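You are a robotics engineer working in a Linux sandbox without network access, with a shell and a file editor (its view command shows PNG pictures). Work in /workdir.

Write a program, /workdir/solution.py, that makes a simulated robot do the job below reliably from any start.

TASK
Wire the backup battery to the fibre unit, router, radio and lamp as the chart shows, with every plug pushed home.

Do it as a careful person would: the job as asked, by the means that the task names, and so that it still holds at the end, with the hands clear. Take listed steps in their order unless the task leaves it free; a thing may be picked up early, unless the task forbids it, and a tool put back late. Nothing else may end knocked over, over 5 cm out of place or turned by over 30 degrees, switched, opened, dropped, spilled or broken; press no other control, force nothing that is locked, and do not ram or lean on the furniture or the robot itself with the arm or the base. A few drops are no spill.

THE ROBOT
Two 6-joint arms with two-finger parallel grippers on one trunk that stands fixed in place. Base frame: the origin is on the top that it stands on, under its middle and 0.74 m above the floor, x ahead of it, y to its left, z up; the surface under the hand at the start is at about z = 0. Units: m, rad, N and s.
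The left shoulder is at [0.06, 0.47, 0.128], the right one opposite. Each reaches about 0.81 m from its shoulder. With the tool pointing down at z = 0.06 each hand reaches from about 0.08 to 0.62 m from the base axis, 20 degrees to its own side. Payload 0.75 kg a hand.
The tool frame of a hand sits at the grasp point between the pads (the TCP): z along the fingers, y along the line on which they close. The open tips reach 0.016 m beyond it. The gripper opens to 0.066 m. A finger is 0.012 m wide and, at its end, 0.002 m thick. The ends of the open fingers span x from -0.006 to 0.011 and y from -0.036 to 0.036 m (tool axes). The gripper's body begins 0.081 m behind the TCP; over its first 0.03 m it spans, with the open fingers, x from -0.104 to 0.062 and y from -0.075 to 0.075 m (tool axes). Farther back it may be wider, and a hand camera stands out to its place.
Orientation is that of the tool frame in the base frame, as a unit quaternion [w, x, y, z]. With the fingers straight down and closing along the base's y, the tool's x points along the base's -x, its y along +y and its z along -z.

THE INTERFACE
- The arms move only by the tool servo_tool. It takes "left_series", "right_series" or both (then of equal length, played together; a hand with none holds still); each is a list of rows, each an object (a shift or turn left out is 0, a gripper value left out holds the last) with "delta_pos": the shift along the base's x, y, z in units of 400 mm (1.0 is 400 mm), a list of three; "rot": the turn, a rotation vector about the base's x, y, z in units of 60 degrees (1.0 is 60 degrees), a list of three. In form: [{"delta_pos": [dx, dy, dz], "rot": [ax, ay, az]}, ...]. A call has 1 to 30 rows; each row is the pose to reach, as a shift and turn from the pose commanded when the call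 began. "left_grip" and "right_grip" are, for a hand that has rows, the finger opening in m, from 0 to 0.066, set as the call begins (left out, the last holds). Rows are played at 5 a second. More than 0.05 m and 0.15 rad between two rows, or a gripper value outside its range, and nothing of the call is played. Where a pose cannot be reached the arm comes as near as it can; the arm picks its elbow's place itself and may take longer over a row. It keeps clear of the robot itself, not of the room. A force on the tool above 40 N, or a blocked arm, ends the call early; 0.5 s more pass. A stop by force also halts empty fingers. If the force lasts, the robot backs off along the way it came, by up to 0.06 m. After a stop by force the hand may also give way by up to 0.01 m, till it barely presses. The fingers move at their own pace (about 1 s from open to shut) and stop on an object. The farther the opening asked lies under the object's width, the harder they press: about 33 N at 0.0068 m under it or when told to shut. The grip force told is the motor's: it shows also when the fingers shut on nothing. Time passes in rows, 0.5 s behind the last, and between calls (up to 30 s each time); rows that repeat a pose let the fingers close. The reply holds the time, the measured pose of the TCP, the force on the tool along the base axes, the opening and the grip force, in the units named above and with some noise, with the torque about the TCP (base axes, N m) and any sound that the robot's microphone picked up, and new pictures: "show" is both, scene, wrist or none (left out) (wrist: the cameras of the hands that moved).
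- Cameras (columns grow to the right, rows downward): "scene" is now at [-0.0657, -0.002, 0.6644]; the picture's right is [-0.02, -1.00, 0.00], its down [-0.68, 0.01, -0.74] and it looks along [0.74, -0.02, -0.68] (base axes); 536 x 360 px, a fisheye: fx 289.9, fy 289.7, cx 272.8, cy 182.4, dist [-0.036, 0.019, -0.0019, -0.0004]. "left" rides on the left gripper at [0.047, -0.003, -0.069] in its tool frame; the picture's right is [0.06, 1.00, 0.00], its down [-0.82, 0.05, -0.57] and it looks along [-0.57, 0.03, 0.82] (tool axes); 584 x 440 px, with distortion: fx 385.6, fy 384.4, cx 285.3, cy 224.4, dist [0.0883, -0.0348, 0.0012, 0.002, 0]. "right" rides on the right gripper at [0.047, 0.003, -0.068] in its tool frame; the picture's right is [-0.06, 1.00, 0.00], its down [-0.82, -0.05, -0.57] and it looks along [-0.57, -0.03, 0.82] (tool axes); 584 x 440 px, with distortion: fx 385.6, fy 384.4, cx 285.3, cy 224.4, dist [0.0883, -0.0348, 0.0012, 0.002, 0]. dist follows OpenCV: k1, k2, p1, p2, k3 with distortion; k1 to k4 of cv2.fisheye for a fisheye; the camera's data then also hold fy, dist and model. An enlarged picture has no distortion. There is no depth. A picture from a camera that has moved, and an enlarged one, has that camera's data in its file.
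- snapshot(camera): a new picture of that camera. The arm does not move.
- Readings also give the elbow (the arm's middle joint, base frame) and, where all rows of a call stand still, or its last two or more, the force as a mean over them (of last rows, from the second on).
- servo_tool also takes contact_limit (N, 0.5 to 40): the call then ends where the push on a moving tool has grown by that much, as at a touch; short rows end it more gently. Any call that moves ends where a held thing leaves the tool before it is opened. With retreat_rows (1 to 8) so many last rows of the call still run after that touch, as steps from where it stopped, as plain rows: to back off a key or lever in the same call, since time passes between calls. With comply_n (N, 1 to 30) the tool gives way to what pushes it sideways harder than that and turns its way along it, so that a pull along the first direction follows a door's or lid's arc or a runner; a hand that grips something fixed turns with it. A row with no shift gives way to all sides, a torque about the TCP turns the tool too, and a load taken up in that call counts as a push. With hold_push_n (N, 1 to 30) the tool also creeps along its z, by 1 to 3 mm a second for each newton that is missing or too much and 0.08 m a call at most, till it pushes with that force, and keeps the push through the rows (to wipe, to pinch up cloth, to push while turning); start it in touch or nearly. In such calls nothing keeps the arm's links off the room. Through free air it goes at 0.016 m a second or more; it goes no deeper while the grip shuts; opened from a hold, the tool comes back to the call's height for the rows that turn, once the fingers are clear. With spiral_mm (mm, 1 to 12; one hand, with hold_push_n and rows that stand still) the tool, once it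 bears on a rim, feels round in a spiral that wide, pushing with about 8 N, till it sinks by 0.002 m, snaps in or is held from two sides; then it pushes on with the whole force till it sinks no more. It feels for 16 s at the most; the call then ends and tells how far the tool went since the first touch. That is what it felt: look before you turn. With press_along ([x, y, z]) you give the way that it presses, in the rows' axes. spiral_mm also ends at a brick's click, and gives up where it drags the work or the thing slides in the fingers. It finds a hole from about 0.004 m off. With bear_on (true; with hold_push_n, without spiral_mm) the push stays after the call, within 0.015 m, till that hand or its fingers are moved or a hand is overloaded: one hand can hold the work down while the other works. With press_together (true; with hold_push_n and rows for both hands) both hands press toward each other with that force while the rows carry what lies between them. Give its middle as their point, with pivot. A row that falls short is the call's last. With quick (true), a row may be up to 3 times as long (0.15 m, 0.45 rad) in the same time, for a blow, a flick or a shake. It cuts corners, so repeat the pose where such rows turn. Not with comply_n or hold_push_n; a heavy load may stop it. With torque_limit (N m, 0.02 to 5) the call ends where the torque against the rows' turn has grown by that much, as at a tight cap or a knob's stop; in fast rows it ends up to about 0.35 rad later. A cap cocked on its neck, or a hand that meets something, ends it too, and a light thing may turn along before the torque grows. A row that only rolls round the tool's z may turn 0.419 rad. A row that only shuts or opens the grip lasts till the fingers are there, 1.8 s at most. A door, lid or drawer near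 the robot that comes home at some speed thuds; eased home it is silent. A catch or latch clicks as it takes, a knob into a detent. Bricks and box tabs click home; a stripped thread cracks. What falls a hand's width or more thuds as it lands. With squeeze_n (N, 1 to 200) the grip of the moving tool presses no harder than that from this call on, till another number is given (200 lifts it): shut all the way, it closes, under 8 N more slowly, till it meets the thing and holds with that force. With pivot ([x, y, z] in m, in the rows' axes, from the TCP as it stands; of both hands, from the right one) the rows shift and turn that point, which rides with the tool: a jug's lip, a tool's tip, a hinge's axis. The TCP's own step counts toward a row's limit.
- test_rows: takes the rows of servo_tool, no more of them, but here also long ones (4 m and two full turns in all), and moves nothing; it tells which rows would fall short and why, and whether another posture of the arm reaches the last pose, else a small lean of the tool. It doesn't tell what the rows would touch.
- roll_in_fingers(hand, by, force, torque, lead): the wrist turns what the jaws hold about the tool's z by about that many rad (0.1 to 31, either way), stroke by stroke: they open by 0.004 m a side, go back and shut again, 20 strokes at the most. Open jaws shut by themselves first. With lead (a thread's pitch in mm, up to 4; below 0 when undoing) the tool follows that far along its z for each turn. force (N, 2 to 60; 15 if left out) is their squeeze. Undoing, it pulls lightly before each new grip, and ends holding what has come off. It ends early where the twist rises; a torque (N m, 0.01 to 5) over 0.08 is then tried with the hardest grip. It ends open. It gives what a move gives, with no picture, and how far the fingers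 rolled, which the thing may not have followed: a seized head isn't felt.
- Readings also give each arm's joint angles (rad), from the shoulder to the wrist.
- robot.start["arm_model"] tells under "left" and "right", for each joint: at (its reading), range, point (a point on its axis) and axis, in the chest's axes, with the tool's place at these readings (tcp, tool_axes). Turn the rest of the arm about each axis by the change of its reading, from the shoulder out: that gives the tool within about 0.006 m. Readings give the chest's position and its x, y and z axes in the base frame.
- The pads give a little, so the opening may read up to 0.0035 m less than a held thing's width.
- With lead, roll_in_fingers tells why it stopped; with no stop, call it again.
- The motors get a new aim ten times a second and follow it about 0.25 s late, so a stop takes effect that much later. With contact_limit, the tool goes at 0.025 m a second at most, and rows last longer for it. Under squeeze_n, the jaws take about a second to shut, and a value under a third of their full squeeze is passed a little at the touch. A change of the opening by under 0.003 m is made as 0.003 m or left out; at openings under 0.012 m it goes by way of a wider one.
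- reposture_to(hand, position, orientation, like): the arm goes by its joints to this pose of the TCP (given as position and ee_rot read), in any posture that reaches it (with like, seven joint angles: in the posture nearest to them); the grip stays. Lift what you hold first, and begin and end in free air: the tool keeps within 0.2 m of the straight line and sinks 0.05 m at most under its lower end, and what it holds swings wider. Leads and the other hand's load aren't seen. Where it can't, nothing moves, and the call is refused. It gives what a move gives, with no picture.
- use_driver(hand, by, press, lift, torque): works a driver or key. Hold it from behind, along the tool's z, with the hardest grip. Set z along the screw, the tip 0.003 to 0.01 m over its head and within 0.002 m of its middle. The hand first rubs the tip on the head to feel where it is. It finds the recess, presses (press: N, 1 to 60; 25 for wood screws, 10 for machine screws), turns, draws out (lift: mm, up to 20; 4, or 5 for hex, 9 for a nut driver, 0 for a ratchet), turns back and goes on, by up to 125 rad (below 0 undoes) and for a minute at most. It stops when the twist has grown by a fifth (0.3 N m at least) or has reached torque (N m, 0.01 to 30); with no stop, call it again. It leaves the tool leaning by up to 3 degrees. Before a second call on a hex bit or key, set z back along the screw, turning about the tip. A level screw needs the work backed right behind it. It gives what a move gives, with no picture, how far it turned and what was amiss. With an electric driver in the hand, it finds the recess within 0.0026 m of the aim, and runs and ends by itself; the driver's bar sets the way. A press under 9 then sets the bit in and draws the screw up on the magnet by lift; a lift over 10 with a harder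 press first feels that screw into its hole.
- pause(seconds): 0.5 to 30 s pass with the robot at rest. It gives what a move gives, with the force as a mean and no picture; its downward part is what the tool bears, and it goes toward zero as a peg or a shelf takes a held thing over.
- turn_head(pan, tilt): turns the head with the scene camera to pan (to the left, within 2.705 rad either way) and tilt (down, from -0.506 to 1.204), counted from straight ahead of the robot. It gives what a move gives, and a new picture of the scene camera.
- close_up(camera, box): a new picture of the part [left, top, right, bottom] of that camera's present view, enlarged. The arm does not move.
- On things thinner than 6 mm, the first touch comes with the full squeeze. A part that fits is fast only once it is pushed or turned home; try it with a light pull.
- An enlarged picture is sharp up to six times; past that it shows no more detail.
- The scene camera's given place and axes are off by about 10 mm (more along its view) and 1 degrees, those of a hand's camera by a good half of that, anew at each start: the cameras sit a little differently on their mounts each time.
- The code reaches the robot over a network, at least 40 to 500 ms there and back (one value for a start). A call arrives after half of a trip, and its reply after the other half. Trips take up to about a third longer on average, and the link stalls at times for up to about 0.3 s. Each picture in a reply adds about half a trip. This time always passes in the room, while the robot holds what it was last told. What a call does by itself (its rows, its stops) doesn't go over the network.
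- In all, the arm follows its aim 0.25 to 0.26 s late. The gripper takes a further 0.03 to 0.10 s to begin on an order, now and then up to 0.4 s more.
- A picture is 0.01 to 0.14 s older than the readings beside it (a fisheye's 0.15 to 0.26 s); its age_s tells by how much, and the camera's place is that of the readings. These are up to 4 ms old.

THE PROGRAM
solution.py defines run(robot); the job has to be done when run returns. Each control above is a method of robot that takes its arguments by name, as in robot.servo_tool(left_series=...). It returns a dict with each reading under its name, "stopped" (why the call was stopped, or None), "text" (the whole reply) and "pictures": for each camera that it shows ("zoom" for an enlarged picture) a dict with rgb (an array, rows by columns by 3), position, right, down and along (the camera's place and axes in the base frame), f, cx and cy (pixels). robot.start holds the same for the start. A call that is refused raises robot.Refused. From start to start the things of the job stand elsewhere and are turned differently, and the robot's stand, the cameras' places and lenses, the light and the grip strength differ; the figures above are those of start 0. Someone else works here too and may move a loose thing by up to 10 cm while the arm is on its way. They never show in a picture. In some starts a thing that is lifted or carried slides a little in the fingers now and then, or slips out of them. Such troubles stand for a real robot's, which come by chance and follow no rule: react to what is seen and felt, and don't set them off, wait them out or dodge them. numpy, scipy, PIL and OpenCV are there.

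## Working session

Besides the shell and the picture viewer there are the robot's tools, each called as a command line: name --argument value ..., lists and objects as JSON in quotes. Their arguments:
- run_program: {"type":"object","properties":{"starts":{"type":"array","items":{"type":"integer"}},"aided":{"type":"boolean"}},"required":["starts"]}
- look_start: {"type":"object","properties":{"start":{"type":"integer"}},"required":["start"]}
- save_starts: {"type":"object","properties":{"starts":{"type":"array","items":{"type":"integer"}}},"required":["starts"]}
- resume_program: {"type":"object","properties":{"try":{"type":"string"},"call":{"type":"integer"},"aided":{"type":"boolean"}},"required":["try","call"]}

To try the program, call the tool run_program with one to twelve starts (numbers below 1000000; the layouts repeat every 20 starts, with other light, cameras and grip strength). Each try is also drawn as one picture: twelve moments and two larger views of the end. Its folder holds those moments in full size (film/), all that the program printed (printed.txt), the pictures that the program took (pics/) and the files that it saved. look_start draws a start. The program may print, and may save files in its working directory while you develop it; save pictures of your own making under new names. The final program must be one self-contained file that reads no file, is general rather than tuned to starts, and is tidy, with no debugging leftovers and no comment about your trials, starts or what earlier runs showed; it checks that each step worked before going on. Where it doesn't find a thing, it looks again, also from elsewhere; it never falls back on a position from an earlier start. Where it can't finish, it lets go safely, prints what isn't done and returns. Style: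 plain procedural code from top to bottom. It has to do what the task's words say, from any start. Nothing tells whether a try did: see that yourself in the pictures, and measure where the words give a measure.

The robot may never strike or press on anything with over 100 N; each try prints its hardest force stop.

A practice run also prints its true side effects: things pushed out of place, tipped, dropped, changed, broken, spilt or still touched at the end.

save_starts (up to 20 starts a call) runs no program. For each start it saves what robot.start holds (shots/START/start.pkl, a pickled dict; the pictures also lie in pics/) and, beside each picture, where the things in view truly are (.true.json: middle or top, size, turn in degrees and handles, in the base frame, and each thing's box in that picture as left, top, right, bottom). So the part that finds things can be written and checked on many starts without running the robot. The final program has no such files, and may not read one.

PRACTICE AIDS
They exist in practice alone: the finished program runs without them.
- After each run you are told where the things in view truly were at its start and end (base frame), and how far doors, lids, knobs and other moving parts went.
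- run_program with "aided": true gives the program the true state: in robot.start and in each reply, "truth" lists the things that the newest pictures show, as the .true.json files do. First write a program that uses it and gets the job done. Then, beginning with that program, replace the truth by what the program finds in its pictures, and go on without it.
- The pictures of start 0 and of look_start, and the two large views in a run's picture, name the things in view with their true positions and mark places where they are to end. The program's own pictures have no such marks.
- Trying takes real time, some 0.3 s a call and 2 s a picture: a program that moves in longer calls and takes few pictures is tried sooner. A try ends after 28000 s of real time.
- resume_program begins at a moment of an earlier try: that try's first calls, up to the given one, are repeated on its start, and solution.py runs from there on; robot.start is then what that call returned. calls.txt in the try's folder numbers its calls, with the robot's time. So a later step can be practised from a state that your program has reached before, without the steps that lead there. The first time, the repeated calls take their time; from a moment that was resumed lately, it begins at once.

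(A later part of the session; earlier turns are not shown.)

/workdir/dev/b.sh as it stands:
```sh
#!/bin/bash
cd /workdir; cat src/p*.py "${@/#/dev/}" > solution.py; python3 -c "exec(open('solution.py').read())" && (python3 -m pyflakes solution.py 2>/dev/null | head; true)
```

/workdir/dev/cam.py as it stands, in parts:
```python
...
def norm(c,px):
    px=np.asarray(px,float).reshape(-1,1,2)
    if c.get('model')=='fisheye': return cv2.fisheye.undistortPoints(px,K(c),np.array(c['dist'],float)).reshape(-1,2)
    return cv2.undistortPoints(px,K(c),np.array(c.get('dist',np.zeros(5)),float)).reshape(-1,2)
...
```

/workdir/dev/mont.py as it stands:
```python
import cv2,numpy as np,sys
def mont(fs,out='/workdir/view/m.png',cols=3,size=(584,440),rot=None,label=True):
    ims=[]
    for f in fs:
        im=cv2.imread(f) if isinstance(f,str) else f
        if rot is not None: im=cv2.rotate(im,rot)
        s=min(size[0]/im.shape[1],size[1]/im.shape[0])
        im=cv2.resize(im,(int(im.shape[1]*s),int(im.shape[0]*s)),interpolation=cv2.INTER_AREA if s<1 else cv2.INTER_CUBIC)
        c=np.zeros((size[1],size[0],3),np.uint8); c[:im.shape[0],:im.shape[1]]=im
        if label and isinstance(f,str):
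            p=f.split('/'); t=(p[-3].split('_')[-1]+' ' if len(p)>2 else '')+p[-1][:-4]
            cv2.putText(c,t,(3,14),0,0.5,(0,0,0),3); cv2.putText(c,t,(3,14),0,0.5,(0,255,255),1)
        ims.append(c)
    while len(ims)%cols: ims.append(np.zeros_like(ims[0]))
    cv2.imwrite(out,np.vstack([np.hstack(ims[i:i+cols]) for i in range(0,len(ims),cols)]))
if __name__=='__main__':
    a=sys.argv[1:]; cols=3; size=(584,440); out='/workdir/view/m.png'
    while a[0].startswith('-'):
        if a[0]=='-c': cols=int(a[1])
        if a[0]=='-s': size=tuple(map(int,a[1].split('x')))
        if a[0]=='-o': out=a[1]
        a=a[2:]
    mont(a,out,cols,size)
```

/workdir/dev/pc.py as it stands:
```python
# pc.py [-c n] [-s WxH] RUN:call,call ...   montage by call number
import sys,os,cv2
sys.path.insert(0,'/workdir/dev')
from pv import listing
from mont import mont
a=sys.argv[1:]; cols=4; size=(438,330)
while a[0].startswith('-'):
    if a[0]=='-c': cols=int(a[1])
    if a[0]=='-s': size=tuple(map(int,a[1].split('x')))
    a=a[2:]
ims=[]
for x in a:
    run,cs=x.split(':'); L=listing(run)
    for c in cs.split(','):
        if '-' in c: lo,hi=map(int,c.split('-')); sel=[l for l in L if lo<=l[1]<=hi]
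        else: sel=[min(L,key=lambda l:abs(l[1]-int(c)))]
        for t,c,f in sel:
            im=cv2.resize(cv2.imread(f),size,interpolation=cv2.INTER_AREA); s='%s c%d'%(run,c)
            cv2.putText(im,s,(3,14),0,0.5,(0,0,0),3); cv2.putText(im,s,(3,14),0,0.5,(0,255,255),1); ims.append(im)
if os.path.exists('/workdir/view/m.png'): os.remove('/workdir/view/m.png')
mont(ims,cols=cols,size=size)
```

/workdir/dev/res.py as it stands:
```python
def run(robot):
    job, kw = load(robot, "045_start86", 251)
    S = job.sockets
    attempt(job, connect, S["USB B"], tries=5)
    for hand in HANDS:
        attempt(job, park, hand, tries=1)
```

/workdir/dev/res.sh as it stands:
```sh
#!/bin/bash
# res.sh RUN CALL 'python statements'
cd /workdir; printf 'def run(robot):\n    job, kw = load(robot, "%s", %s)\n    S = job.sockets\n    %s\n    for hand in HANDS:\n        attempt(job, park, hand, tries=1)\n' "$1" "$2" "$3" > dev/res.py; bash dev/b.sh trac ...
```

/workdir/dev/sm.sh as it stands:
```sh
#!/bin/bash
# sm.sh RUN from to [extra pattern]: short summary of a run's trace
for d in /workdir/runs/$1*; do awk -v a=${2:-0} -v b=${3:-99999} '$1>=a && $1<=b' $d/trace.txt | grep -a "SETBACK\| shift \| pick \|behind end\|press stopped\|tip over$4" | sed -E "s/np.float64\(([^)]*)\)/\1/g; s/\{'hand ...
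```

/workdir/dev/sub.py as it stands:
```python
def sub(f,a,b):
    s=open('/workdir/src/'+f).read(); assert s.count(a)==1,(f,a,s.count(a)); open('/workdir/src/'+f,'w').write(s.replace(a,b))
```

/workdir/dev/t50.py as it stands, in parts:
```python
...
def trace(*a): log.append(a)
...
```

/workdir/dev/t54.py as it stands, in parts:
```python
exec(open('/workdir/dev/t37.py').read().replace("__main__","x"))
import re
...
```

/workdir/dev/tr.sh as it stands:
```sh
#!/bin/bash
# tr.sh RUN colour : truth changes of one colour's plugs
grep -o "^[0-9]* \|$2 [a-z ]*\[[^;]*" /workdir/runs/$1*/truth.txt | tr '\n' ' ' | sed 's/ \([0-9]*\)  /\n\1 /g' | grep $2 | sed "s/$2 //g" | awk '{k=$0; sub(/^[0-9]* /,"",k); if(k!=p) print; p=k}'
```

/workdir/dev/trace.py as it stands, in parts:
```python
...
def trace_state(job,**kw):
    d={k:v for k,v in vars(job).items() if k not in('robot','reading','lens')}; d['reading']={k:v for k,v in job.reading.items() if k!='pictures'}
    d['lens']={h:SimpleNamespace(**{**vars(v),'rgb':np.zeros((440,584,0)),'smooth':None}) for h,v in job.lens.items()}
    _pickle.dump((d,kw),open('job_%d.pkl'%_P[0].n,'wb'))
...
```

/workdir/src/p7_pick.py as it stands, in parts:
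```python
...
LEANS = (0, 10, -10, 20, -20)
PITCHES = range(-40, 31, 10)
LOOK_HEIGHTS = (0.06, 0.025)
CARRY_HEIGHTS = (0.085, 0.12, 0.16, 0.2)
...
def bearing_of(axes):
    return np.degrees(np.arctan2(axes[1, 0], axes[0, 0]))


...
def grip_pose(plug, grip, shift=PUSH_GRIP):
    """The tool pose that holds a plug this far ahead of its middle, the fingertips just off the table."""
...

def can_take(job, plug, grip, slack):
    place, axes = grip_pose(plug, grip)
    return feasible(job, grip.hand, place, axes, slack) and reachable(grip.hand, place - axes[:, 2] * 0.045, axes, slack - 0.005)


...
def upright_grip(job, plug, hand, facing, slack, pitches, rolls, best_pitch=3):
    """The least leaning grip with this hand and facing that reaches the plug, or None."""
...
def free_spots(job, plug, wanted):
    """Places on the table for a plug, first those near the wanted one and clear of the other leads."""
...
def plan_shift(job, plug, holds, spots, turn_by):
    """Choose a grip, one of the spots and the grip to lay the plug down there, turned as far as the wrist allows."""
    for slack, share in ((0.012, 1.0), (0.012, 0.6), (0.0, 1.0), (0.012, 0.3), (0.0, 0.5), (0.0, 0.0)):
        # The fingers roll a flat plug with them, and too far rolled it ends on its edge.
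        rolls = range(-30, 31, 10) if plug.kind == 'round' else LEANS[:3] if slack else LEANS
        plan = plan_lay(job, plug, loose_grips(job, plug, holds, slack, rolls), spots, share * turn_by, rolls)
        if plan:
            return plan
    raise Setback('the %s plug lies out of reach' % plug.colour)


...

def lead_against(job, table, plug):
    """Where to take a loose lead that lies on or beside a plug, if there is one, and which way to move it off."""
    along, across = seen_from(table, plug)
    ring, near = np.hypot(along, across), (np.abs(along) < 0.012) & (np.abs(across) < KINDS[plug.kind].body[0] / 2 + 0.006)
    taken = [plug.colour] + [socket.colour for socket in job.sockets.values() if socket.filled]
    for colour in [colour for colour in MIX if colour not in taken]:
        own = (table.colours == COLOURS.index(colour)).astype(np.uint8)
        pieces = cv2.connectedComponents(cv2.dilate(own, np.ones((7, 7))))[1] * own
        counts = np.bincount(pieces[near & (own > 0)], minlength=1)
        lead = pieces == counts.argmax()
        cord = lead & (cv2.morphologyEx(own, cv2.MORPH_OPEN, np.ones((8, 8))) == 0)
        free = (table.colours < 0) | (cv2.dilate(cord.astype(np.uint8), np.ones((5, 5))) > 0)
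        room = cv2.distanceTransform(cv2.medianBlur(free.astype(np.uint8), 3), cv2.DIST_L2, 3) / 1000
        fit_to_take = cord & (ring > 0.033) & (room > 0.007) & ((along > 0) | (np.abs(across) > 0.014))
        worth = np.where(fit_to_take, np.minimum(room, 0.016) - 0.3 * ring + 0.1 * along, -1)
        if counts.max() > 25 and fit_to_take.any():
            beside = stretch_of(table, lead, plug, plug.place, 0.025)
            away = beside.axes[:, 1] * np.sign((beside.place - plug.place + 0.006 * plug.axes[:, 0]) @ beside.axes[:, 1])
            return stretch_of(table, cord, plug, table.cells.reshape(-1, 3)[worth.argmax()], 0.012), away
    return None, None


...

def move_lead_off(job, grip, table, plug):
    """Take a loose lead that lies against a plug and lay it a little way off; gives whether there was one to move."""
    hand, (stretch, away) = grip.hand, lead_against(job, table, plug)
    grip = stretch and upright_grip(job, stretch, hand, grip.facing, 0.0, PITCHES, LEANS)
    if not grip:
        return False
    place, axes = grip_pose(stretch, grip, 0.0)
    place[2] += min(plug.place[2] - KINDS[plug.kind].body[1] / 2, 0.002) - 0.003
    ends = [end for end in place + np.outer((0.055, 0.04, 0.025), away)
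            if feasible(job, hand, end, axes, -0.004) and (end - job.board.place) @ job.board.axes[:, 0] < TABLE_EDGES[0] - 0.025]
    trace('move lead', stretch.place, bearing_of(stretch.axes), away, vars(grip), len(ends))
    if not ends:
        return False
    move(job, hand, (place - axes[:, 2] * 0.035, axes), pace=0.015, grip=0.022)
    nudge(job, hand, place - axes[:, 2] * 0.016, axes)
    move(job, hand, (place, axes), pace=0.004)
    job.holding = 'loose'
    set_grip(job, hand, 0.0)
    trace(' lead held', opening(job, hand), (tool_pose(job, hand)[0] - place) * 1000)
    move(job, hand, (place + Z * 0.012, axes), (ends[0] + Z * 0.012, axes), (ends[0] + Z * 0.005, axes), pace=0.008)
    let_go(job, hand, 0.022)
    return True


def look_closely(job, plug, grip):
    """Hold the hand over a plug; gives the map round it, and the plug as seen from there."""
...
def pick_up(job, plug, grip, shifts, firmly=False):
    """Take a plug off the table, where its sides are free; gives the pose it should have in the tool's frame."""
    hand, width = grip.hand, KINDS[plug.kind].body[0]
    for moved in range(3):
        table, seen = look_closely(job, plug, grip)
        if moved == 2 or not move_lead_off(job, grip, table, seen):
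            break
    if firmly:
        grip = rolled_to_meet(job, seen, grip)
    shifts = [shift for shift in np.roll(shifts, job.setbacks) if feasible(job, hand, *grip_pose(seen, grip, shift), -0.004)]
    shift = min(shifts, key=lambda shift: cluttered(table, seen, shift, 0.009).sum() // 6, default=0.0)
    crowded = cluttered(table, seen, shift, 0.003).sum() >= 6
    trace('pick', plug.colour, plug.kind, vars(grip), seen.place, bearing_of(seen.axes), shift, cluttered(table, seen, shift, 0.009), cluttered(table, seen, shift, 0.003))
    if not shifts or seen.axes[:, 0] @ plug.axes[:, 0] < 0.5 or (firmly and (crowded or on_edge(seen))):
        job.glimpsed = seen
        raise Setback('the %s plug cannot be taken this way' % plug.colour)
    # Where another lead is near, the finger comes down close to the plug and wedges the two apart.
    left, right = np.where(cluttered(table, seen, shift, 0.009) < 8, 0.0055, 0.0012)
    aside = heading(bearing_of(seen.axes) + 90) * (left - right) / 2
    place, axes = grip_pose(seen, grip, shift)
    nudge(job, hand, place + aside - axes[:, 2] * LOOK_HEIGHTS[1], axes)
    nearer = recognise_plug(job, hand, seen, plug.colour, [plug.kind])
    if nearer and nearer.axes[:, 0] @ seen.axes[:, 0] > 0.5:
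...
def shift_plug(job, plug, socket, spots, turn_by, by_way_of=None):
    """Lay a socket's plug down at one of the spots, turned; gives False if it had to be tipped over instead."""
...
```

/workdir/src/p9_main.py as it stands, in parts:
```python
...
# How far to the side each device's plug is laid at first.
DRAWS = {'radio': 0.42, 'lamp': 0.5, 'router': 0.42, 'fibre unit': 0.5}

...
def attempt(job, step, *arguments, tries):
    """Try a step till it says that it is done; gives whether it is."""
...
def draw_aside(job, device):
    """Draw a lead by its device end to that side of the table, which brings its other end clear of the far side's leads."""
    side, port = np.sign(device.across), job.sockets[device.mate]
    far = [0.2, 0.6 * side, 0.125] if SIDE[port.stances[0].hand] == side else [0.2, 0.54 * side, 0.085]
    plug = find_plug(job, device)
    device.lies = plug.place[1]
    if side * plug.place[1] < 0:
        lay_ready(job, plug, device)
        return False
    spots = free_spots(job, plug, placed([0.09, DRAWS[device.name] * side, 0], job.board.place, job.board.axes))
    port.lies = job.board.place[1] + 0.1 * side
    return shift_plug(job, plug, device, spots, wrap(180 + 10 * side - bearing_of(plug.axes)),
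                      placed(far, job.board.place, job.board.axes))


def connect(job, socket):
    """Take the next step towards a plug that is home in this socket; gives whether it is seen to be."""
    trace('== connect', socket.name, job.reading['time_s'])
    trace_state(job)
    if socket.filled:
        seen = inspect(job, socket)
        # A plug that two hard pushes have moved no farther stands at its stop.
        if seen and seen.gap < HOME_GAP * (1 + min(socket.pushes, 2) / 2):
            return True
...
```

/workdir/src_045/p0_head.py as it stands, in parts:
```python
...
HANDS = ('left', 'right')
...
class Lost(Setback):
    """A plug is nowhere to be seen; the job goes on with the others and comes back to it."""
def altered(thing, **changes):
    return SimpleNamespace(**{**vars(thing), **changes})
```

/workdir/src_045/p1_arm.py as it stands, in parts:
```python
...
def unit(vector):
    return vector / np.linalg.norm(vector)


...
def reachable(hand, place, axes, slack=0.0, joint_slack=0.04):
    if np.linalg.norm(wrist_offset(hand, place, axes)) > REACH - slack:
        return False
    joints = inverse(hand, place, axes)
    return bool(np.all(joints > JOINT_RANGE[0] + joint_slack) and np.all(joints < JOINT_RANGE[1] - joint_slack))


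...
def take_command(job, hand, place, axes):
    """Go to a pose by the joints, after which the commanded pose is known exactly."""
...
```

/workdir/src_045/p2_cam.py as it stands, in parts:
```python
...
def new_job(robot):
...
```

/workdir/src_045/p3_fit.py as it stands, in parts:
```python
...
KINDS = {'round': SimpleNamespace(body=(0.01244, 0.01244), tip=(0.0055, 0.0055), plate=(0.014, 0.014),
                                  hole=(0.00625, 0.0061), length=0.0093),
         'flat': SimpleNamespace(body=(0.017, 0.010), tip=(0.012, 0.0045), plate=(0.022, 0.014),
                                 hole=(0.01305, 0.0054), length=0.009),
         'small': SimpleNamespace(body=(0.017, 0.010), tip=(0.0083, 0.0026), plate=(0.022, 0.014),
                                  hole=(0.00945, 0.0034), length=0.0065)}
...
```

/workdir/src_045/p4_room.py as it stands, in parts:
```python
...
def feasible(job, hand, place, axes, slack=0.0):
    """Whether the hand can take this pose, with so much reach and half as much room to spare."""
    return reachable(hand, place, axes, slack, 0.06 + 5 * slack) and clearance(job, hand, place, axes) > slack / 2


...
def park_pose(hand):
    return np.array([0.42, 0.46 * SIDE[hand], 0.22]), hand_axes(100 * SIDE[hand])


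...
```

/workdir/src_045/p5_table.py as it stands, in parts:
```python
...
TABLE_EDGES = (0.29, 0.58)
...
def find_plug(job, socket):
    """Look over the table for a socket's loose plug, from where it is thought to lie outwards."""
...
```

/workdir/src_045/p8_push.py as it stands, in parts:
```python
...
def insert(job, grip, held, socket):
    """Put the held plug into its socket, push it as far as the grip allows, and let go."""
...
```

View /workdir/view/m.png

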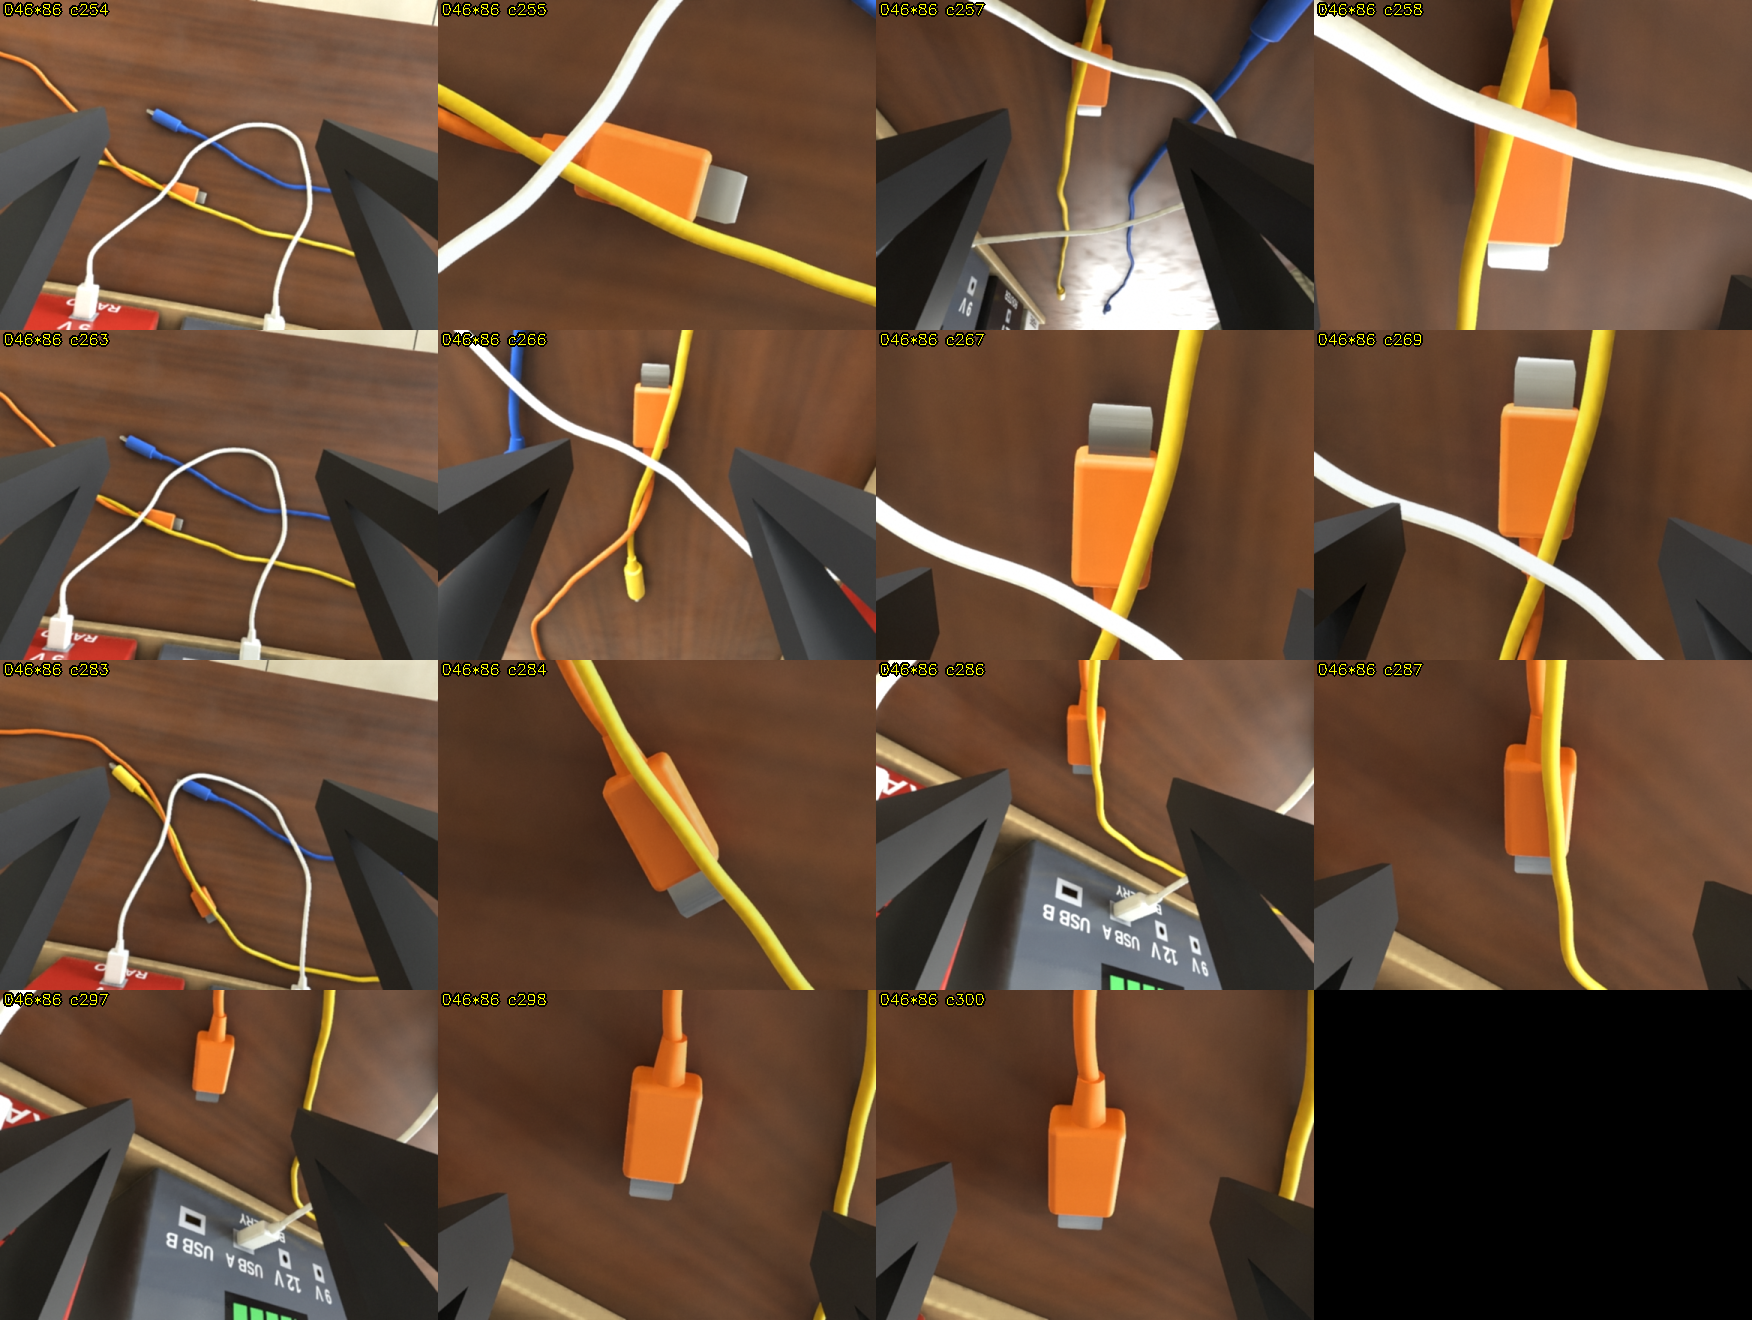

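```bash
cd /workdir && cat > /tmp/e4.py <<'EOF'
import sys; sys.path.insert(0,'/workdir/dev')
from sub import sub
sub('p7_pick.py','''    hand, (stretch, away) = grip.hand, lead_against(job, table, plug)
    grip = stretch and upright_grip(job, stretch, hand, grip.facing, 0.0, PITCHES, LEANS)
    if not grip:
        return False
    place, axes = grip_pose(stretch, grip, 0.0)
    place[2] += min(plug.place[2] - KINDS[plug.kind].body[1] / 2, 0.002) - 0.003
    ends = [end for end in place + np.outer((0.055, 0.04, 0.025), away)
            if feasible(job, hand, end, axes, -0.004) and (end - job.board.place) @ job.board.axes[:, 0] < TABLE_EDGES[0] - 0.025]
    trace('move lead', stretch.place, bearing_of(stretch.axes), away, vars(grip), len(ends))
    if not ends:
        return False
''','''    hand, (stretch, away) = grip.hand, lead_against(job, table, plug)
    take = stretch and upright_grip(job, stretch, hand, grip.facing, 0.0, PITCHES, LEANS)
    for way in (0.055, 0.04, 0.025) if take else ():
        laid = altered(stretch, place=stretch.place + way * away)
        put = upright_grip(job, laid, hand, grip.facing, 0.0, PITCHES, ROUND_ROLLS)
        if put and (laid.place - job.board.place) @ job.board.axes[:, 0] < TABLE_EDGES[0] - 0.025:
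            break
    else:
        return False
    (place, axes), (end, end_axes) = grip_pose(stretch, take, 0.0), grip_pose(laid, put, 0.0)
    place[2] += min(plug.place[2] - KINDS[plug.kind].body[1] / 2, 0.002) - 0.003
    trace('move lead', stretch.place, bearing_of(stretch.axes), way * away, vars(take), vars(put))
''')
sub('p7_pick.py','''(ends[0] + Z * 0.012, axes), (ends[0] + Z * 0.005, axes), pace=0.008)''','''(end + Z * 0.01, end_axes), (end + Z * 0.005, end_axes), pace=0.008)''')
sub('p7_pick.py','''PITCHES = range(-40, 31, 10)
''','''PITCHES, ROUND_ROLLS = range(-40, 31, 10), range(-30, 31, 10)
''')
sub('p7_pick.py','''rolls = range(-30, 31, 10) if plug.kind''','''rolls = ROUND_ROLLS if plug.kind''')
sub('p7_pick.py','''def can_take(job, plug, grip, slack):
    place, axes = grip_pose(plug, grip)
    return feasible(job, grip.hand, place, axes, slack) and reachable(grip.hand, place - axes[:, 2] * 0.045, axes, slack - 0.005)
''','''def meets_plugs(job, place, axes):
    """Whether the open fingers, coming down to this pose, would meet a plug that sits in a socket."""
    points = [socket.place + X * ahead for socket in job.sockets.values() if socket.filled for ahead in (0.012, 0.025, 0.038)]
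    return any(np.all(np.abs((point - place) @ axes[:, :2]) < (0.022, 0.036)) for point in points)


def can_take(job, plug, grip, slack):
    place, axes = grip_pose(plug, grip)
    return (feasible(job, grip.hand, place, axes, slack) and not meets_plugs(job, place, axes)
            and reachable(grip.hand, place - axes[:, 2] * 0.045, axes, slack - 0.005))
''')
sub('p9_main.py','''DRAWS = {'radio': 0.42, 'lamp': 0.5, 'router': 0.42, 'fibre unit': 0.5}''','''DRAWS = {'router': 0.42, 'fibre unit': 0.5, 'radio': 0.42, 'lamp': 0.5}''')
sub('p9_main.py','''    plug = find_plug(job, device)
    device.lies = plug.place[1]
    if side * plug.place[1] < 0:
''','''    plug = find_plug(job, device)
    if device.kind == port.kind and side * plug.place[1] < 0 and side * plug.axes[1, 0] < -0.5:
        raise Lost('only one %s plug is in sight' % device.colour)
    device.lies = plug.place[1]
    if side * plug.place[1] < 0:
''')
sub('p9_main.py','''def connect(job, socket):''','''def haul_in(job, device):
    """Pull a lead by its other end, since its device end is hidden, out of reach or hangs over the table's edge."""
    port = job.sockets[device.mate]
    port.lies = device.lies - 0.45 * np.sign(device.across)
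    plug = find_plug(job, port)
    return shift_plug(job, plug, port, free_spots(job, plug, plug.place + 0.14 * plug.axes[:, 0]), 0)


def connect(job, socket):''')
s=open('/workdir/src/p9_main.py').read()
s=s[:s.index('def run(robot):')]+'''def wire(job, device):
    """Take one lead to its port and its device; gives whether both plugs are seen to be home."""
    port = job.sockets[device.mate]
    for _ in range(0 if port.filled or device.filled else 3):
        if attempt(job, draw_aside, device, tries=3):
            break
        attempt(job, haul_in, device, tries=2)
    return attempt(job, connect, port, tries=10) and attempt(job, connect, device, tries=10)


def run(robot):
    job = new_job(robot)
    for hand in HANDS:
        take_command(job, hand, *park_pose(hand))
    undone = list(DRAWS)
    if attempt(job, survey, tries=2):
        trace_state(job)
        # Handling one lead can loosen another, so the last round is one in which nothing had to be touched.
        for _ in range(5):
            job.changes = 0
            undone = [name for name in DRAWS if not wire(job, job.sockets[name])]
            if not job.changes:
                break
    for hand in HANDS:
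        attempt(job, park, hand, tries=1)
    print('Not done: the leads to the ' + ', the '.join(undone) if undone else 'All eight plugs are home.')
'''
open('/workdir/src/p9_main.py','w').write(s)
EOF
python3 /tmp/e4.py && bash dev/res.sh 045_start86 251 'attempt(job, connect, S["USB B"], tries=1)'; bash dev/sm.sh 045*89 0 330 "\|== connect"; bash dev/tr.sh 045*89 orange | head -30; ls runs/045_start89/job_*
```

```text
45 shift [0.389 0.308 0.007] 101.7 to [0.412 0.449 0.005] -170 l f0 p0 r0
49 pick white small l f0 p0 r10 [0.392 0.304 0.008] 102.2 0.000 [0 0] [0 0]
65 == connect USB A 133.8
74 pick white flat l f180 p18 r0 [0.489 0.141 0.009] -79.96 -0.005 [0 54] [0 18]
74 SETBACK the white plug cannot be taken this way
77 == connect USB A 158.2
80 shift [0.489 0.141 0.009] -79.96 to [0.427 0.114 0.005] -145 l f0 p0 r0
84 pick white flat l f0 p0 r0 [0.489 0.139 0.003] -80.88 0.008 [0 32] [0 0]
97 == connect USB A 201.4
104 pick white flat l f180 p18 r0 [0.436 0.118 0.009] -148.8 -0.005 [0 0] [0 0]
144 press stopped 17 : the force on the tool passed its limit a
150 == connect USB A 264.8
153 == connect radio 266.7
158 shift [0.433 0.416 0.007] 122.2 to [0.442 0.228 0.005] -145 l f0 p0 r0
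162 pick white small l f0 p0 r0 [0.434 0.415 0.008] 122.6 0.000 [0 0] [0 0]
175 == connect radio 310.5
182 pick white small l f180 p22 r0 [0.444 0.228 0.009] -145.4 -0.005 [0 0] [0 0]
219 press stopped 14 : the force on the tool passed its limit a
225 == connect radio 374.3
270 SETBACK no loose orange plug is in sight
273 == connect USB B 468.8
282 shift [0.497 0.053 0.008] -148.6 to [0.442 0.134 0.005] -145 l f0 p20 r0
286 pick orange flat l f0 p20 r10 [0.490 0.047 0.005] -150.4 0.000 [0 1] [0 1]
299 == connect USB B 529.4
306 pick orange flat l f180 p18 r-25 [0.517 0.132 0.012] -157.9 -0.005 [72 18] [11 1]
306 SETBACK the orange plug cannot be taken this way
309 == connect USB B 548.1
311 shift [0.517 0.132 0.012] -157.9 to [0.442 0.134 0.005] -120 l f0 p10 r0
315 pick orange flat l f0 p10 r0 [0.513 0.130 0.010] -158 0.008 [0 0] [0 0]
328 == connect USB B 586.4
1  flat [0.493, -0.27, 0.005] y-174 t90 h11 round [0.43, 0.217, 0.006] y12 t90 h13
2 flat [0.493, -0.27, 0.005] y-174 t90 h11 round [0.43, 0.217, 0.006] y12 t90 h13
57 flat [0.489, -0.207, 0.005] y-176 t90 h11 round [0.483, 0.285, 0.006] y11 t90 h16
60 flat [0.489, -0.207, 0.005] y-175 t90 h11 round [0.485, 0.283, 0.006] y7 t90 h17
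61 flat [0.489, -0.207, 0.005] y-175 t90 h11 round [0.486, 0.283, 0.006] y8 t90 h17
90 flat [0.489, -0.207, 0.005] y-175 t90 h11 round [0.487, 0.283, 0.006] y10 t90 h17
91 flat [0.489, -0.205, 0.005] y-177 t90 h11 round [0.492, 0.277, 0.01] y-9 t72 h31
92 flat [0.483, -0.103, 0.005] y178 t90 h11 round [0.662, 0.244, -0.009] y-109 t35 h49
93 flat [0.483, -0.102, 0.005] y179 t90 h11 round [0.683, 0.262, -0.052] y-59 t22 h49
94 flat [0.483, -0.102, 0.005] y179 t90 h11 round [0.683, 0.263, -0.051] y-56 t23 h49
95 flat [0.483, -0.102, 0.005] y179 t90 h11 round [0.682, 0.262, -0.053] y-59 t21 h49
111 flat [0.483, -0.102, 0.005] y179 t90 h11 round [0.68, 0.262, -0.055] y-63 t20 h49
113 flat [0.483, -0.099, 0.005] y-178 t90 h11 round [0.68, 0.263, -0.056] y-60 t19 h49
118 flat [0.483, -0.099, 0.005] y-178 t90 h11 round [0.68, 0.265, -0.055] y-53 t20 h49
121 flat [0.483, -0.099, 0.005] y-178 t90 h11 round [0.68, 0.266, -0.054] y-51 t21 h49
123 flat [0.483, -0.099, 0.005] y-178 t90 h11 round [0.68, 0.266, -0.054] y-51 t21 h50
125 flat [0.483, -0.098, 0.005] y-177 t90 h11 round [0.681, 0.267, -0.054] y-50 t21 h49
127 flat [0.483, -0.097, 0.005] y-176 t90 h11 round [0.68, 0.266, -0.054] y-50 t21 h50
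129 flat [0.483, -0.097, 0.005] y-175 t90 h11 round [0.681, 0.267, -0.054] y-48 t21 h49
132 flat [0.483, -0.095, 0.005] y-174 t90 h11 round [0.681, 0.267, -0.054] y-49 t21 h49
138 flat [0.483, -0.094, 0.005] y-173 t90 h11 round [0.681, 0.267, -0.053] y-48 t22 h49
141 flat [0.482, -0.092, 0.005] y-172 t90 h11 round [0.681, 0.267, -0.054] y-49 t22 h49
170 flat [0.48, -0.083, 0.005] y-172 t90 h11 round [0.683, 0.25, -0.079] y-86 t12 h49
171 flat [0.478, -0.059, 0.005] y166 t90 h11 round [0.677, 0.179, -0.188] y-106 t3 h47
172 flat [0.478, -0.059, 0.005] y166 t90 h11 round [0.679, 0.179, -0.188] y-106 t3 h47
191 flat [0.476, -0.044, 0.005] y164 t90 h11 round [0.678, 0.164, -0.21] y-92 t3 h48
192 flat [0.476, -0.041, 0.005] y163 t90 h11 round [0.679, 0.161, -0.215] y-88 t3 h47
193 flat [0.476, -0.037, 0.005] y161 t90 h11 round [0.679, 0.156, -0.222] y-84 t3 h47
194 flat [0.495, 0.039, 0.007] y116 t81 h17 round [0.681, 0.119, -0.317] y-57 t3 h49
195 flat [0.495, 0.039, 0.007] y116 t81 h17 round [0.679, 0.121, -0.317] y-57 t4 h49
runs/045_start89/job_1000.pkl
runs/045_start89/job_1042.pkl
runs/045_start89/job_1045.pkl
runs/045_start89/job_1048.pkl
runs/045_start89/job_1051.pkl
runs/045_start89/job_1054.pkl
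runs/045_start89/job_1061.pkl
runs/045_start89/job_1118.pkl
runs/045_start89/job_1124.pkl
runs/045_start89/job_1166.pkl
runs/045_start89/job_1169.pkl
runs/045_start89/job_1172.pkl
runs/045_start89/job_1175.pkl
runs/045_start89/job_1178.pkl
runs/045_start89/job_1185.pkl
runs/045_start89/job_1242.pkl
runs/045_start89/job_1248.pkl
runs/045_start89/job_131.pkl
runs/045_start89/job_134.pkl
runs/045_start89/job_137.pkl
runs/045_start89/job_140.pkl
runs/045_start89/job_143.pkl
runs/045_start89/job_146.pkl
runs/045_start89/job_150.pkl
runs/045_start89/job_153.pkl
runs/045_start89/job_175.pkl
runs/045_start89/job_209.pkl
runs/045_start89/job_212.pkl
runs/045_start89/job_215.pkl
runs/045_start89/job_218.pkl
runs/045_start89/job_221.pkl
runs/045_start89/job_225.pkl
runs/045_start89/job_273.pkl
runs/045_start89/job_299.pkl
runs/045_start89/job_309.pkl
runs/045_start89/job_328.pkl
runs/045_start89/job_386.pkl
runs/045_start89/job_39.pkl
runs/045_start89/job_474.pkl
runs/045_start89/job_509.pkl
runs/045_start89/job_512.pkl
runs/045_start89/job_515.pkl
runs/045_start89/job_518.pkl
runs/045_start89/job_521.pkl
runs/045_start89/job_524.pkl
runs/045_start89/job_528.pkl
runs/045_start89/job_531.pkl
runs/045_start89/job_553.pkl
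runs/045_start89/job_587.pkl
runs/045_start89/job_590.pkl
runs/045_start89/job_593.pkl
runs/045_start89/job_596.pkl
runs/045_start89/job_599.pkl
runs/045_start89/job_602.pkl
runs/045_start89/job_606.pkl
runs/045_start89/job_633.pkl
runs/045_start89/job_643.pkl
runs/045_start89/job_65.pkl
runs/045_start89/job_662.pkl
runs/045_start89/job_696.pkl
runs/045_start89/job_699.pkl
runs/045_start89/job_702.pkl
runs/045_start89/job_705.pkl
runs/045_start89/job_708.pkl
runs/045_start89/job_711.pkl
runs/045_start89/job_715.pkl
runs/045_start89/job_718.pkl
runs/045_start89/job_740.pkl
runs/045_start89/job_77.pkl
runs/045_start89/job_775.pkl
runs/045_start89/job_778.pkl
runs/045_start89/job_781.pkl
runs/045_start89/job_784.pkl
runs/045_start89/job_787.pkl
runs/045_start89/job_791.pkl
runs/045_start89/job_794.pkl
runs/045_start89/job_797.pkl
runs/045_start89/job_800.pkl
runs/045_start89/job_803.pkl
runs/045_start89/job_806.pkl
runs/045_start89/job_813.pkl
runs/045_start89/job_870.pkl
runs/045_start89/job_876.pkl
runs/045_start89/job_918.pkl
runs/045_start89/job_921.pkl
runs/045_start89/job_924.pkl
runs/045_start89/job_927.pkl
runs/045_start89/job_930.pkl
runs/045_start89/job_937.pkl
runs/045_start89/job_97.pkl
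runs/045_start89/job_994.pkl
```

resume_program --try "045_start86" --call 251 --aided true

```text
start 86: the program ran to its end; ended at 495 s after 69 calls; force stops 1, the hardest at 40 N; side effects: none; picture: runs/047_start86/film.png
truly, at the start (base frame, m): yellow lead middle [0.392, -0.022, 0.003]; yellow round plug middle [0.417, 0.222, 0.007], turned -1.0 degrees; yellow round plug middle [0.364, -0.267, 0.006], turned 174.0 degrees; blue lead middle [0.468, -0.048, 0.003]; blue round plug middle [0.494, 0.196, 0.006], turned -6.0 degrees; blue round plug middle [0.442, -0.293, 0.006], turned 174.0 degrees; white lead middle [0.55, 0.086, 0.003]; white flat plug middle [0.565, -0.159, 0.005], turned -176.0 degrees; white small flat plug middle [0.536, 0.33, 0.005], turned 4.0 degrees; orange lead middle [0.414, 0.138, 0.003]; orange flat plug middle [0.444, -0.105, 0.005], turned -173.0 degrees; orange round plug middle [0.384, 0.382, 0.006], turned 7.0 degrees
truly, at the end (base frame, m): yellow lead middle [0.36, 0.031, 0.021]; yellow round plug middle [0.383, -0.191, 0.006], turned -168.0 degrees; blue lead middle [0.469, -0.049, 0.003]; blue round plug middle [0.511, 0.192, 0.006], turned -18.0 degrees; blue round plug middle [0.442, -0.293, 0.006], turned 174.0 degrees; white lead middle [0.449, 0.12, 0.02]; white flat plug middle [0.33, 0.054, 0.042], turned 88.0 degrees; orange lead middle [0.437, 0.28, 0.011]; orange flat plug middle [0.33, 0.105, 0.043], turned 91.0 degrees; orange round plug middle [0.43, 0.517, 0.006], turned 27.0 degrees
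```

```bash
cd /workdir && bash dev/sm.sh 047 0 9999 "\|move lead\|lead held\|== connect"; python3 dev/pc.py -c 4 047*86:257,268,271,280,290,300,315,320
```

```text
251 == connect USB B 396.3
258 move lead [0.425 0.123 0.006] -99.84 [-0.053 0.015 -0.000] l f180 p0 r0 {'hand': 'left', 'facing': 180, 'pitch': 0, 'roll
262  lead held 0.002 [3.564 -0.182 1.753]
269 pick orange flat l f180 p18 r0 [0.392 0.170 0.006] -118.8 -0.005 [0 0] [0 0]
309 press stopped 17 : the force on the tool passed its limit a
```

View /workdir/view/m.png

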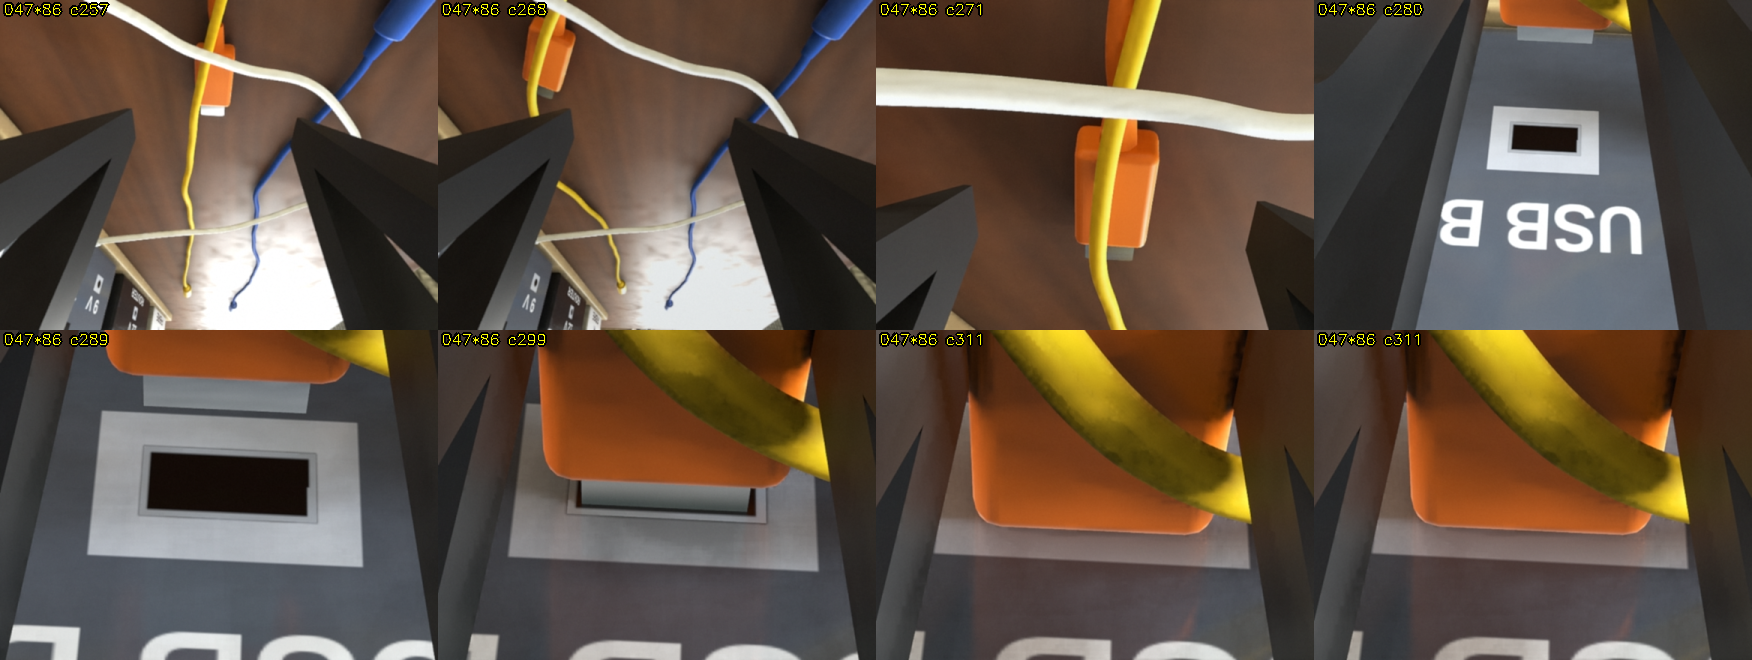

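```bash
cd /workdir && cat > /tmp/e5.py <<'EOF'
import sys; sys.path.insert(0,'/workdir/dev')
from sub import sub
sub('p7_pick.py','''def lead_against(job, table, plug):''','''def lead_against(job, table, plug, rather):''')
sub('p7_pick.py','''np.sign((beside.place - plug.place + 0.006 * plug.axes[:, 0]) @ beside.axes[:, 1])''','''np.sign((beside.place - plug.place + 0.006 * rather) @ beside.axes[:, 1])''')
sub('p7_pick.py','''def move_lead_off(job, grip, table, plug):''','''def move_lead_off(job, grip, table, plug, rather):''')
sub('p7_pick.py','''lead_against(job, table, plug)
''','''lead_against(job, table, plug, rather)
''')
sub('p7_pick.py','''(place + Z * 0.012, axes), (end + Z * 0.01, end_axes), (end''','''(place + Z * 0.022, axes), (end + Z * 0.018, end_axes), (end''')
sub('p7_pick.py','''    for moved in range(3):
        table, seen = look_closely(job, plug, grip)
        if moved == 2 or not move_lead_off(job, grip, table, seen):
            break
''','''    table, seen = look_closely(job, plug, grip)
    # A lead that lies on top may be wound round the plug's own, so it is tried to either side.
    for rather in (X, -X):
        if not move_lead_off(job, grip, table, seen, unit(rather + 0.7 * plug.axes[:, 0])):
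            break
        for _ in range(2):
            plug.place = seen.place
            table, seen = look_closely(job, plug, grip)
            if np.linalg.norm(seen.place - plug.place) < 0.02:
                break
''')
EOF
python3 /tmp/e5.py && bash dev/res.sh 045_start86 251 'attempt(job, connect, S["USB B"], tries=1)'
```

```text
(no output)
```

resume_program --try "045_start86" --call 251 --aided true

```text
start 86: the program ran to its end; ended at 494 s after 69 calls; force stops 1, the hardest at 40 N; side effects: none; picture: runs/048_start86/film.png
truly, at the start (base frame, m): yellow lead middle [0.392, -0.022, 0.003]; yellow round plug middle [0.417, 0.222, 0.007], turned -1.0 degrees; yellow round plug middle [0.364, -0.267, 0.006], turned 174.0 degrees; blue lead middle [0.468, -0.048, 0.003]; blue round plug middle [0.494, 0.196, 0.006], turned -6.0 degrees; blue round plug middle [0.442, -0.293, 0.006], turned 174.0 degrees; white lead middle [0.55, 0.086, 0.003]; white flat plug middle [0.565, -0.159, 0.005], turned -176.0 degrees; white small flat plug middle [0.536, 0.33, 0.005], turned 4.0 degrees; orange lead middle [0.414, 0.138, 0.003]; orange flat plug middle [0.444, -0.105, 0.005], turned -173.0 degrees; orange round plug middle [0.384, 0.382, 0.006], turned 7.0 degrees
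truly, at the end (base frame, m): yellow lead middle [0.441, 0.032, 0.004]; yellow round plug middle [0.467, 0.27, 0.007], turned 180.0 degrees; yellow round plug middle [0.388, -0.206, 0.006], turned -9.0 degrees; blue lead middle [0.471, -0.049, 0.003]; blue round plug middle [0.51, 0.192, 0.006], turned -9.0 degrees; blue round plug middle [0.442, -0.293, 0.006], turned 174.0 degrees; white lead middle [0.448, 0.117, 0.02]; white flat plug middle [0.33, 0.055, 0.042], turned 89.0 degrees; orange lead middle [0.448, 0.273, 0.012]; orange flat plug middle [0.33, 0.105, 0.043], turned 90.0 degrees; orange round plug middle [0.434, 0.505, 0.006], turned 30.0 degrees
```

```bash
cd /workdir && bash dev/sm.sh 048 0 9999 "\|move lead\|lead held\|== connect"; bash dev/res.sh 045_start89 225 'wire(job, S["lamp"])'
```

```text
251 == connect USB B 396.3
258 move lead [0.425 0.124 0.006] -100 [0.053 -0.015 0.000] l f180 p0 r0 {'hand': 'left', 'facing': 180, 'pitch': 0, 'roll': 
262  lead held 0.002 [4.195 -0.290 1.397]
269 pick orange flat l f180 p18 r0 [0.434 0.156 0.007] -122.5 -0.005 [0 0] [0 0]
309 press stopped 17 : the force on the tool passed its limit a
```

resume_program --try "045_start89" --call 225 --aided true

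```text
start 89: the program ran to its end; ended at 979 s after 285 calls; force stops 2, the hardest at 40 N; side effects: bk orange lead a on the floor; bk orange lead b on the floor; picture: runs/049_start89/film.png
truly, at the start (base frame, m): yellow lead middle [0.358, -0.08, 0.003]; yellow round plug middle [0.368, 0.166, 0.006], turned -2.0 degrees; yellow round plug middle [0.348, -0.325, 0.006], turned 178.0 degrees; blue lead middle [0.393, 0.135, 0.003]; blue round plug middle [0.433, 0.377, 0.006], turned -9.0 degrees; blue round plug middle [0.35, -0.107, 0.006], turned 168.0 degrees; white lead middle [0.463, 0.078, 0.003]; white flat plug middle [0.574, -0.139, 0.005], turned -151.0 degrees; white small flat plug middle [0.393, 0.305, 0.006], turned 13.0 degrees; orange lead middle [0.464, -0.026, 0.003]; orange flat plug middle [0.493, -0.27, 0.005], turned -174.0 degrees; orange round plug middle [0.43, 0.217, 0.006], turned 12.0 degrees
truly, at the end (base frame, m): yellow lead middle [0.358, -0.08, 0.003]; yellow round plug middle [0.348, -0.325, 0.006], turned 178.0 degrees; blue lead middle [0.393, 0.135, 0.003]; blue round plug middle [0.433, 0.377, 0.006], turned -9.0 degrees; blue round plug middle [0.35, -0.107, 0.007], turned 168.0 degrees; white lead middle [0.424, 0.087, 0.019]; white flat plug middle [0.33, 0.055, 0.042], turned 90.0 degrees; orange lead middle [0.567, -0.062, -0.735]; orange flat plug middle [0.717, -0.029, -0.731], turned 53.0 degrees
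Setback: no loose orange plug is in sight
Setback: no loose orange plug is in sight
Setback: no loose orange plug is in sight
Setback: no loose orange plug is in sight
```

```bash
cd /workdir && bash dev/sm.sh 049 0 420 "\|move lead\|lead held\|== connect\| trail"; bash dev/tr.sh 049 orange | head -20
```

```text
268 SETBACK no loose orange plug is in sight
280 shift [0.497 0.053 0.008] -148.7 to [0.412 -0.033 0.005] -148.7 r f0 p10 r0
284 pick orange flat r f0 p20 r0 [0.490 0.053 0.011] -146.9 -0.009 [13 26] [13 18]
291  trail [0.516 0.030 0.062] [0.413 -0.032 0.018]
341 SETBACK no loose orange plug is in sight
353 shift [0.477 0.030 0.011] -174.4 to [0.427 -0.013 0.005] -174.4 r f0 p10 r0
357 pick orange flat r f0 p10 r-10 [0.473 0.033 0.011] -174.2 0.004 [65 0] [0 0]
364  trail [0.458 -0.010 0.044] [0.429 -0.013 0.018]
416 SETBACK no loose orange plug is in sight
226  flat [0.495, 0.048, 0.008] y121 t80 h18 round [0.677, 0.102, -0.318] y-62 t3 h48
227 flat [0.495, 0.048, 0.008] y121 t80 h18 round [0.677, 0.102, -0.318] y-62 t3 h48
288 flat [0.495, 0.049, 0.008] y119 t80 h18 round [0.677, 0.102, -0.318] y-62 t3 h48
289 flat [0.494, 0.052, 0.008] y117 t79 h19 round [0.677, 0.102, -0.318] y-62 t3 h48
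290 flat [0.495, 0.053, 0.01] y124 t81 h18 round [0.68, 0.098, -0.318] y-75 t3 h48
291 flat [0.497, 0.05, 0.037] y124 t81 h19 round [0.681, 0.1, -0.316] y-75 t2 h48
292 flat [0.504, 0.031, 0.045] y123 t84 h17 round [0.675, 0.09, -0.318] y-68 t3 h48
293 flat [0.406, -0.04, 0.021] y120 t100 h18 round [0.684, 0.061, -0.22] y-96 t4 h47
294 flat [0.406, -0.039, 0.009] y120 t100 h19 round [0.683, 0.055, -0.221] y-96 t3 h47
295 flat [0.409, -0.032, 0.006] y121 t87 h12 round [0.677, 0.053, -0.225] y-89 t3 h47
296 flat [0.422, -0.017, 0.007] y112 t85 h15 round [0.679, 0.044, -0.245] y-80 t3 h48
297 flat [0.422, -0.016, 0.006] y111 t85 h15 round [0.678, 0.042, -0.246] y-80 t3 h48
298 flat [0.476, 0.027, 0.007] y94 t81 h17 round [0.678, 0.034, -0.307] y-77 t3 h48
360 flat [0.477, 0.029, 0.007] y96 t82 h17 round [0.678, 0.034, -0.307] y-77 t3 h48
361 flat [0.478, 0.031, 0.007] y96 t82 h17 round [0.678, 0.034, -0.307] y-77 t3 h48
362 flat [0.479, 0.031, 0.007] y96 t82 h16 round [0.678, 0.033, -0.31] y-79 t3 h48
363 flat [0.481, 0.031, 0.008] y95 t85 h18 round [0.677, 0.033, -0.313] y-84 t3 h48
364 flat [0.48, 0.027, 0.04] y95 t85 h18 round [0.677, 0.033, -0.309] y-91 t3 h48
365 flat [0.46, -0.009, 0.028] y94 t95 h15 round [0.678, 0.034, -0.289] y-59 t2 h47
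366 flat [0.438, -0.017, 0.017] y94 t94 h14 round [0.682, 0.031, -0.269] y-57 t3 h47
```

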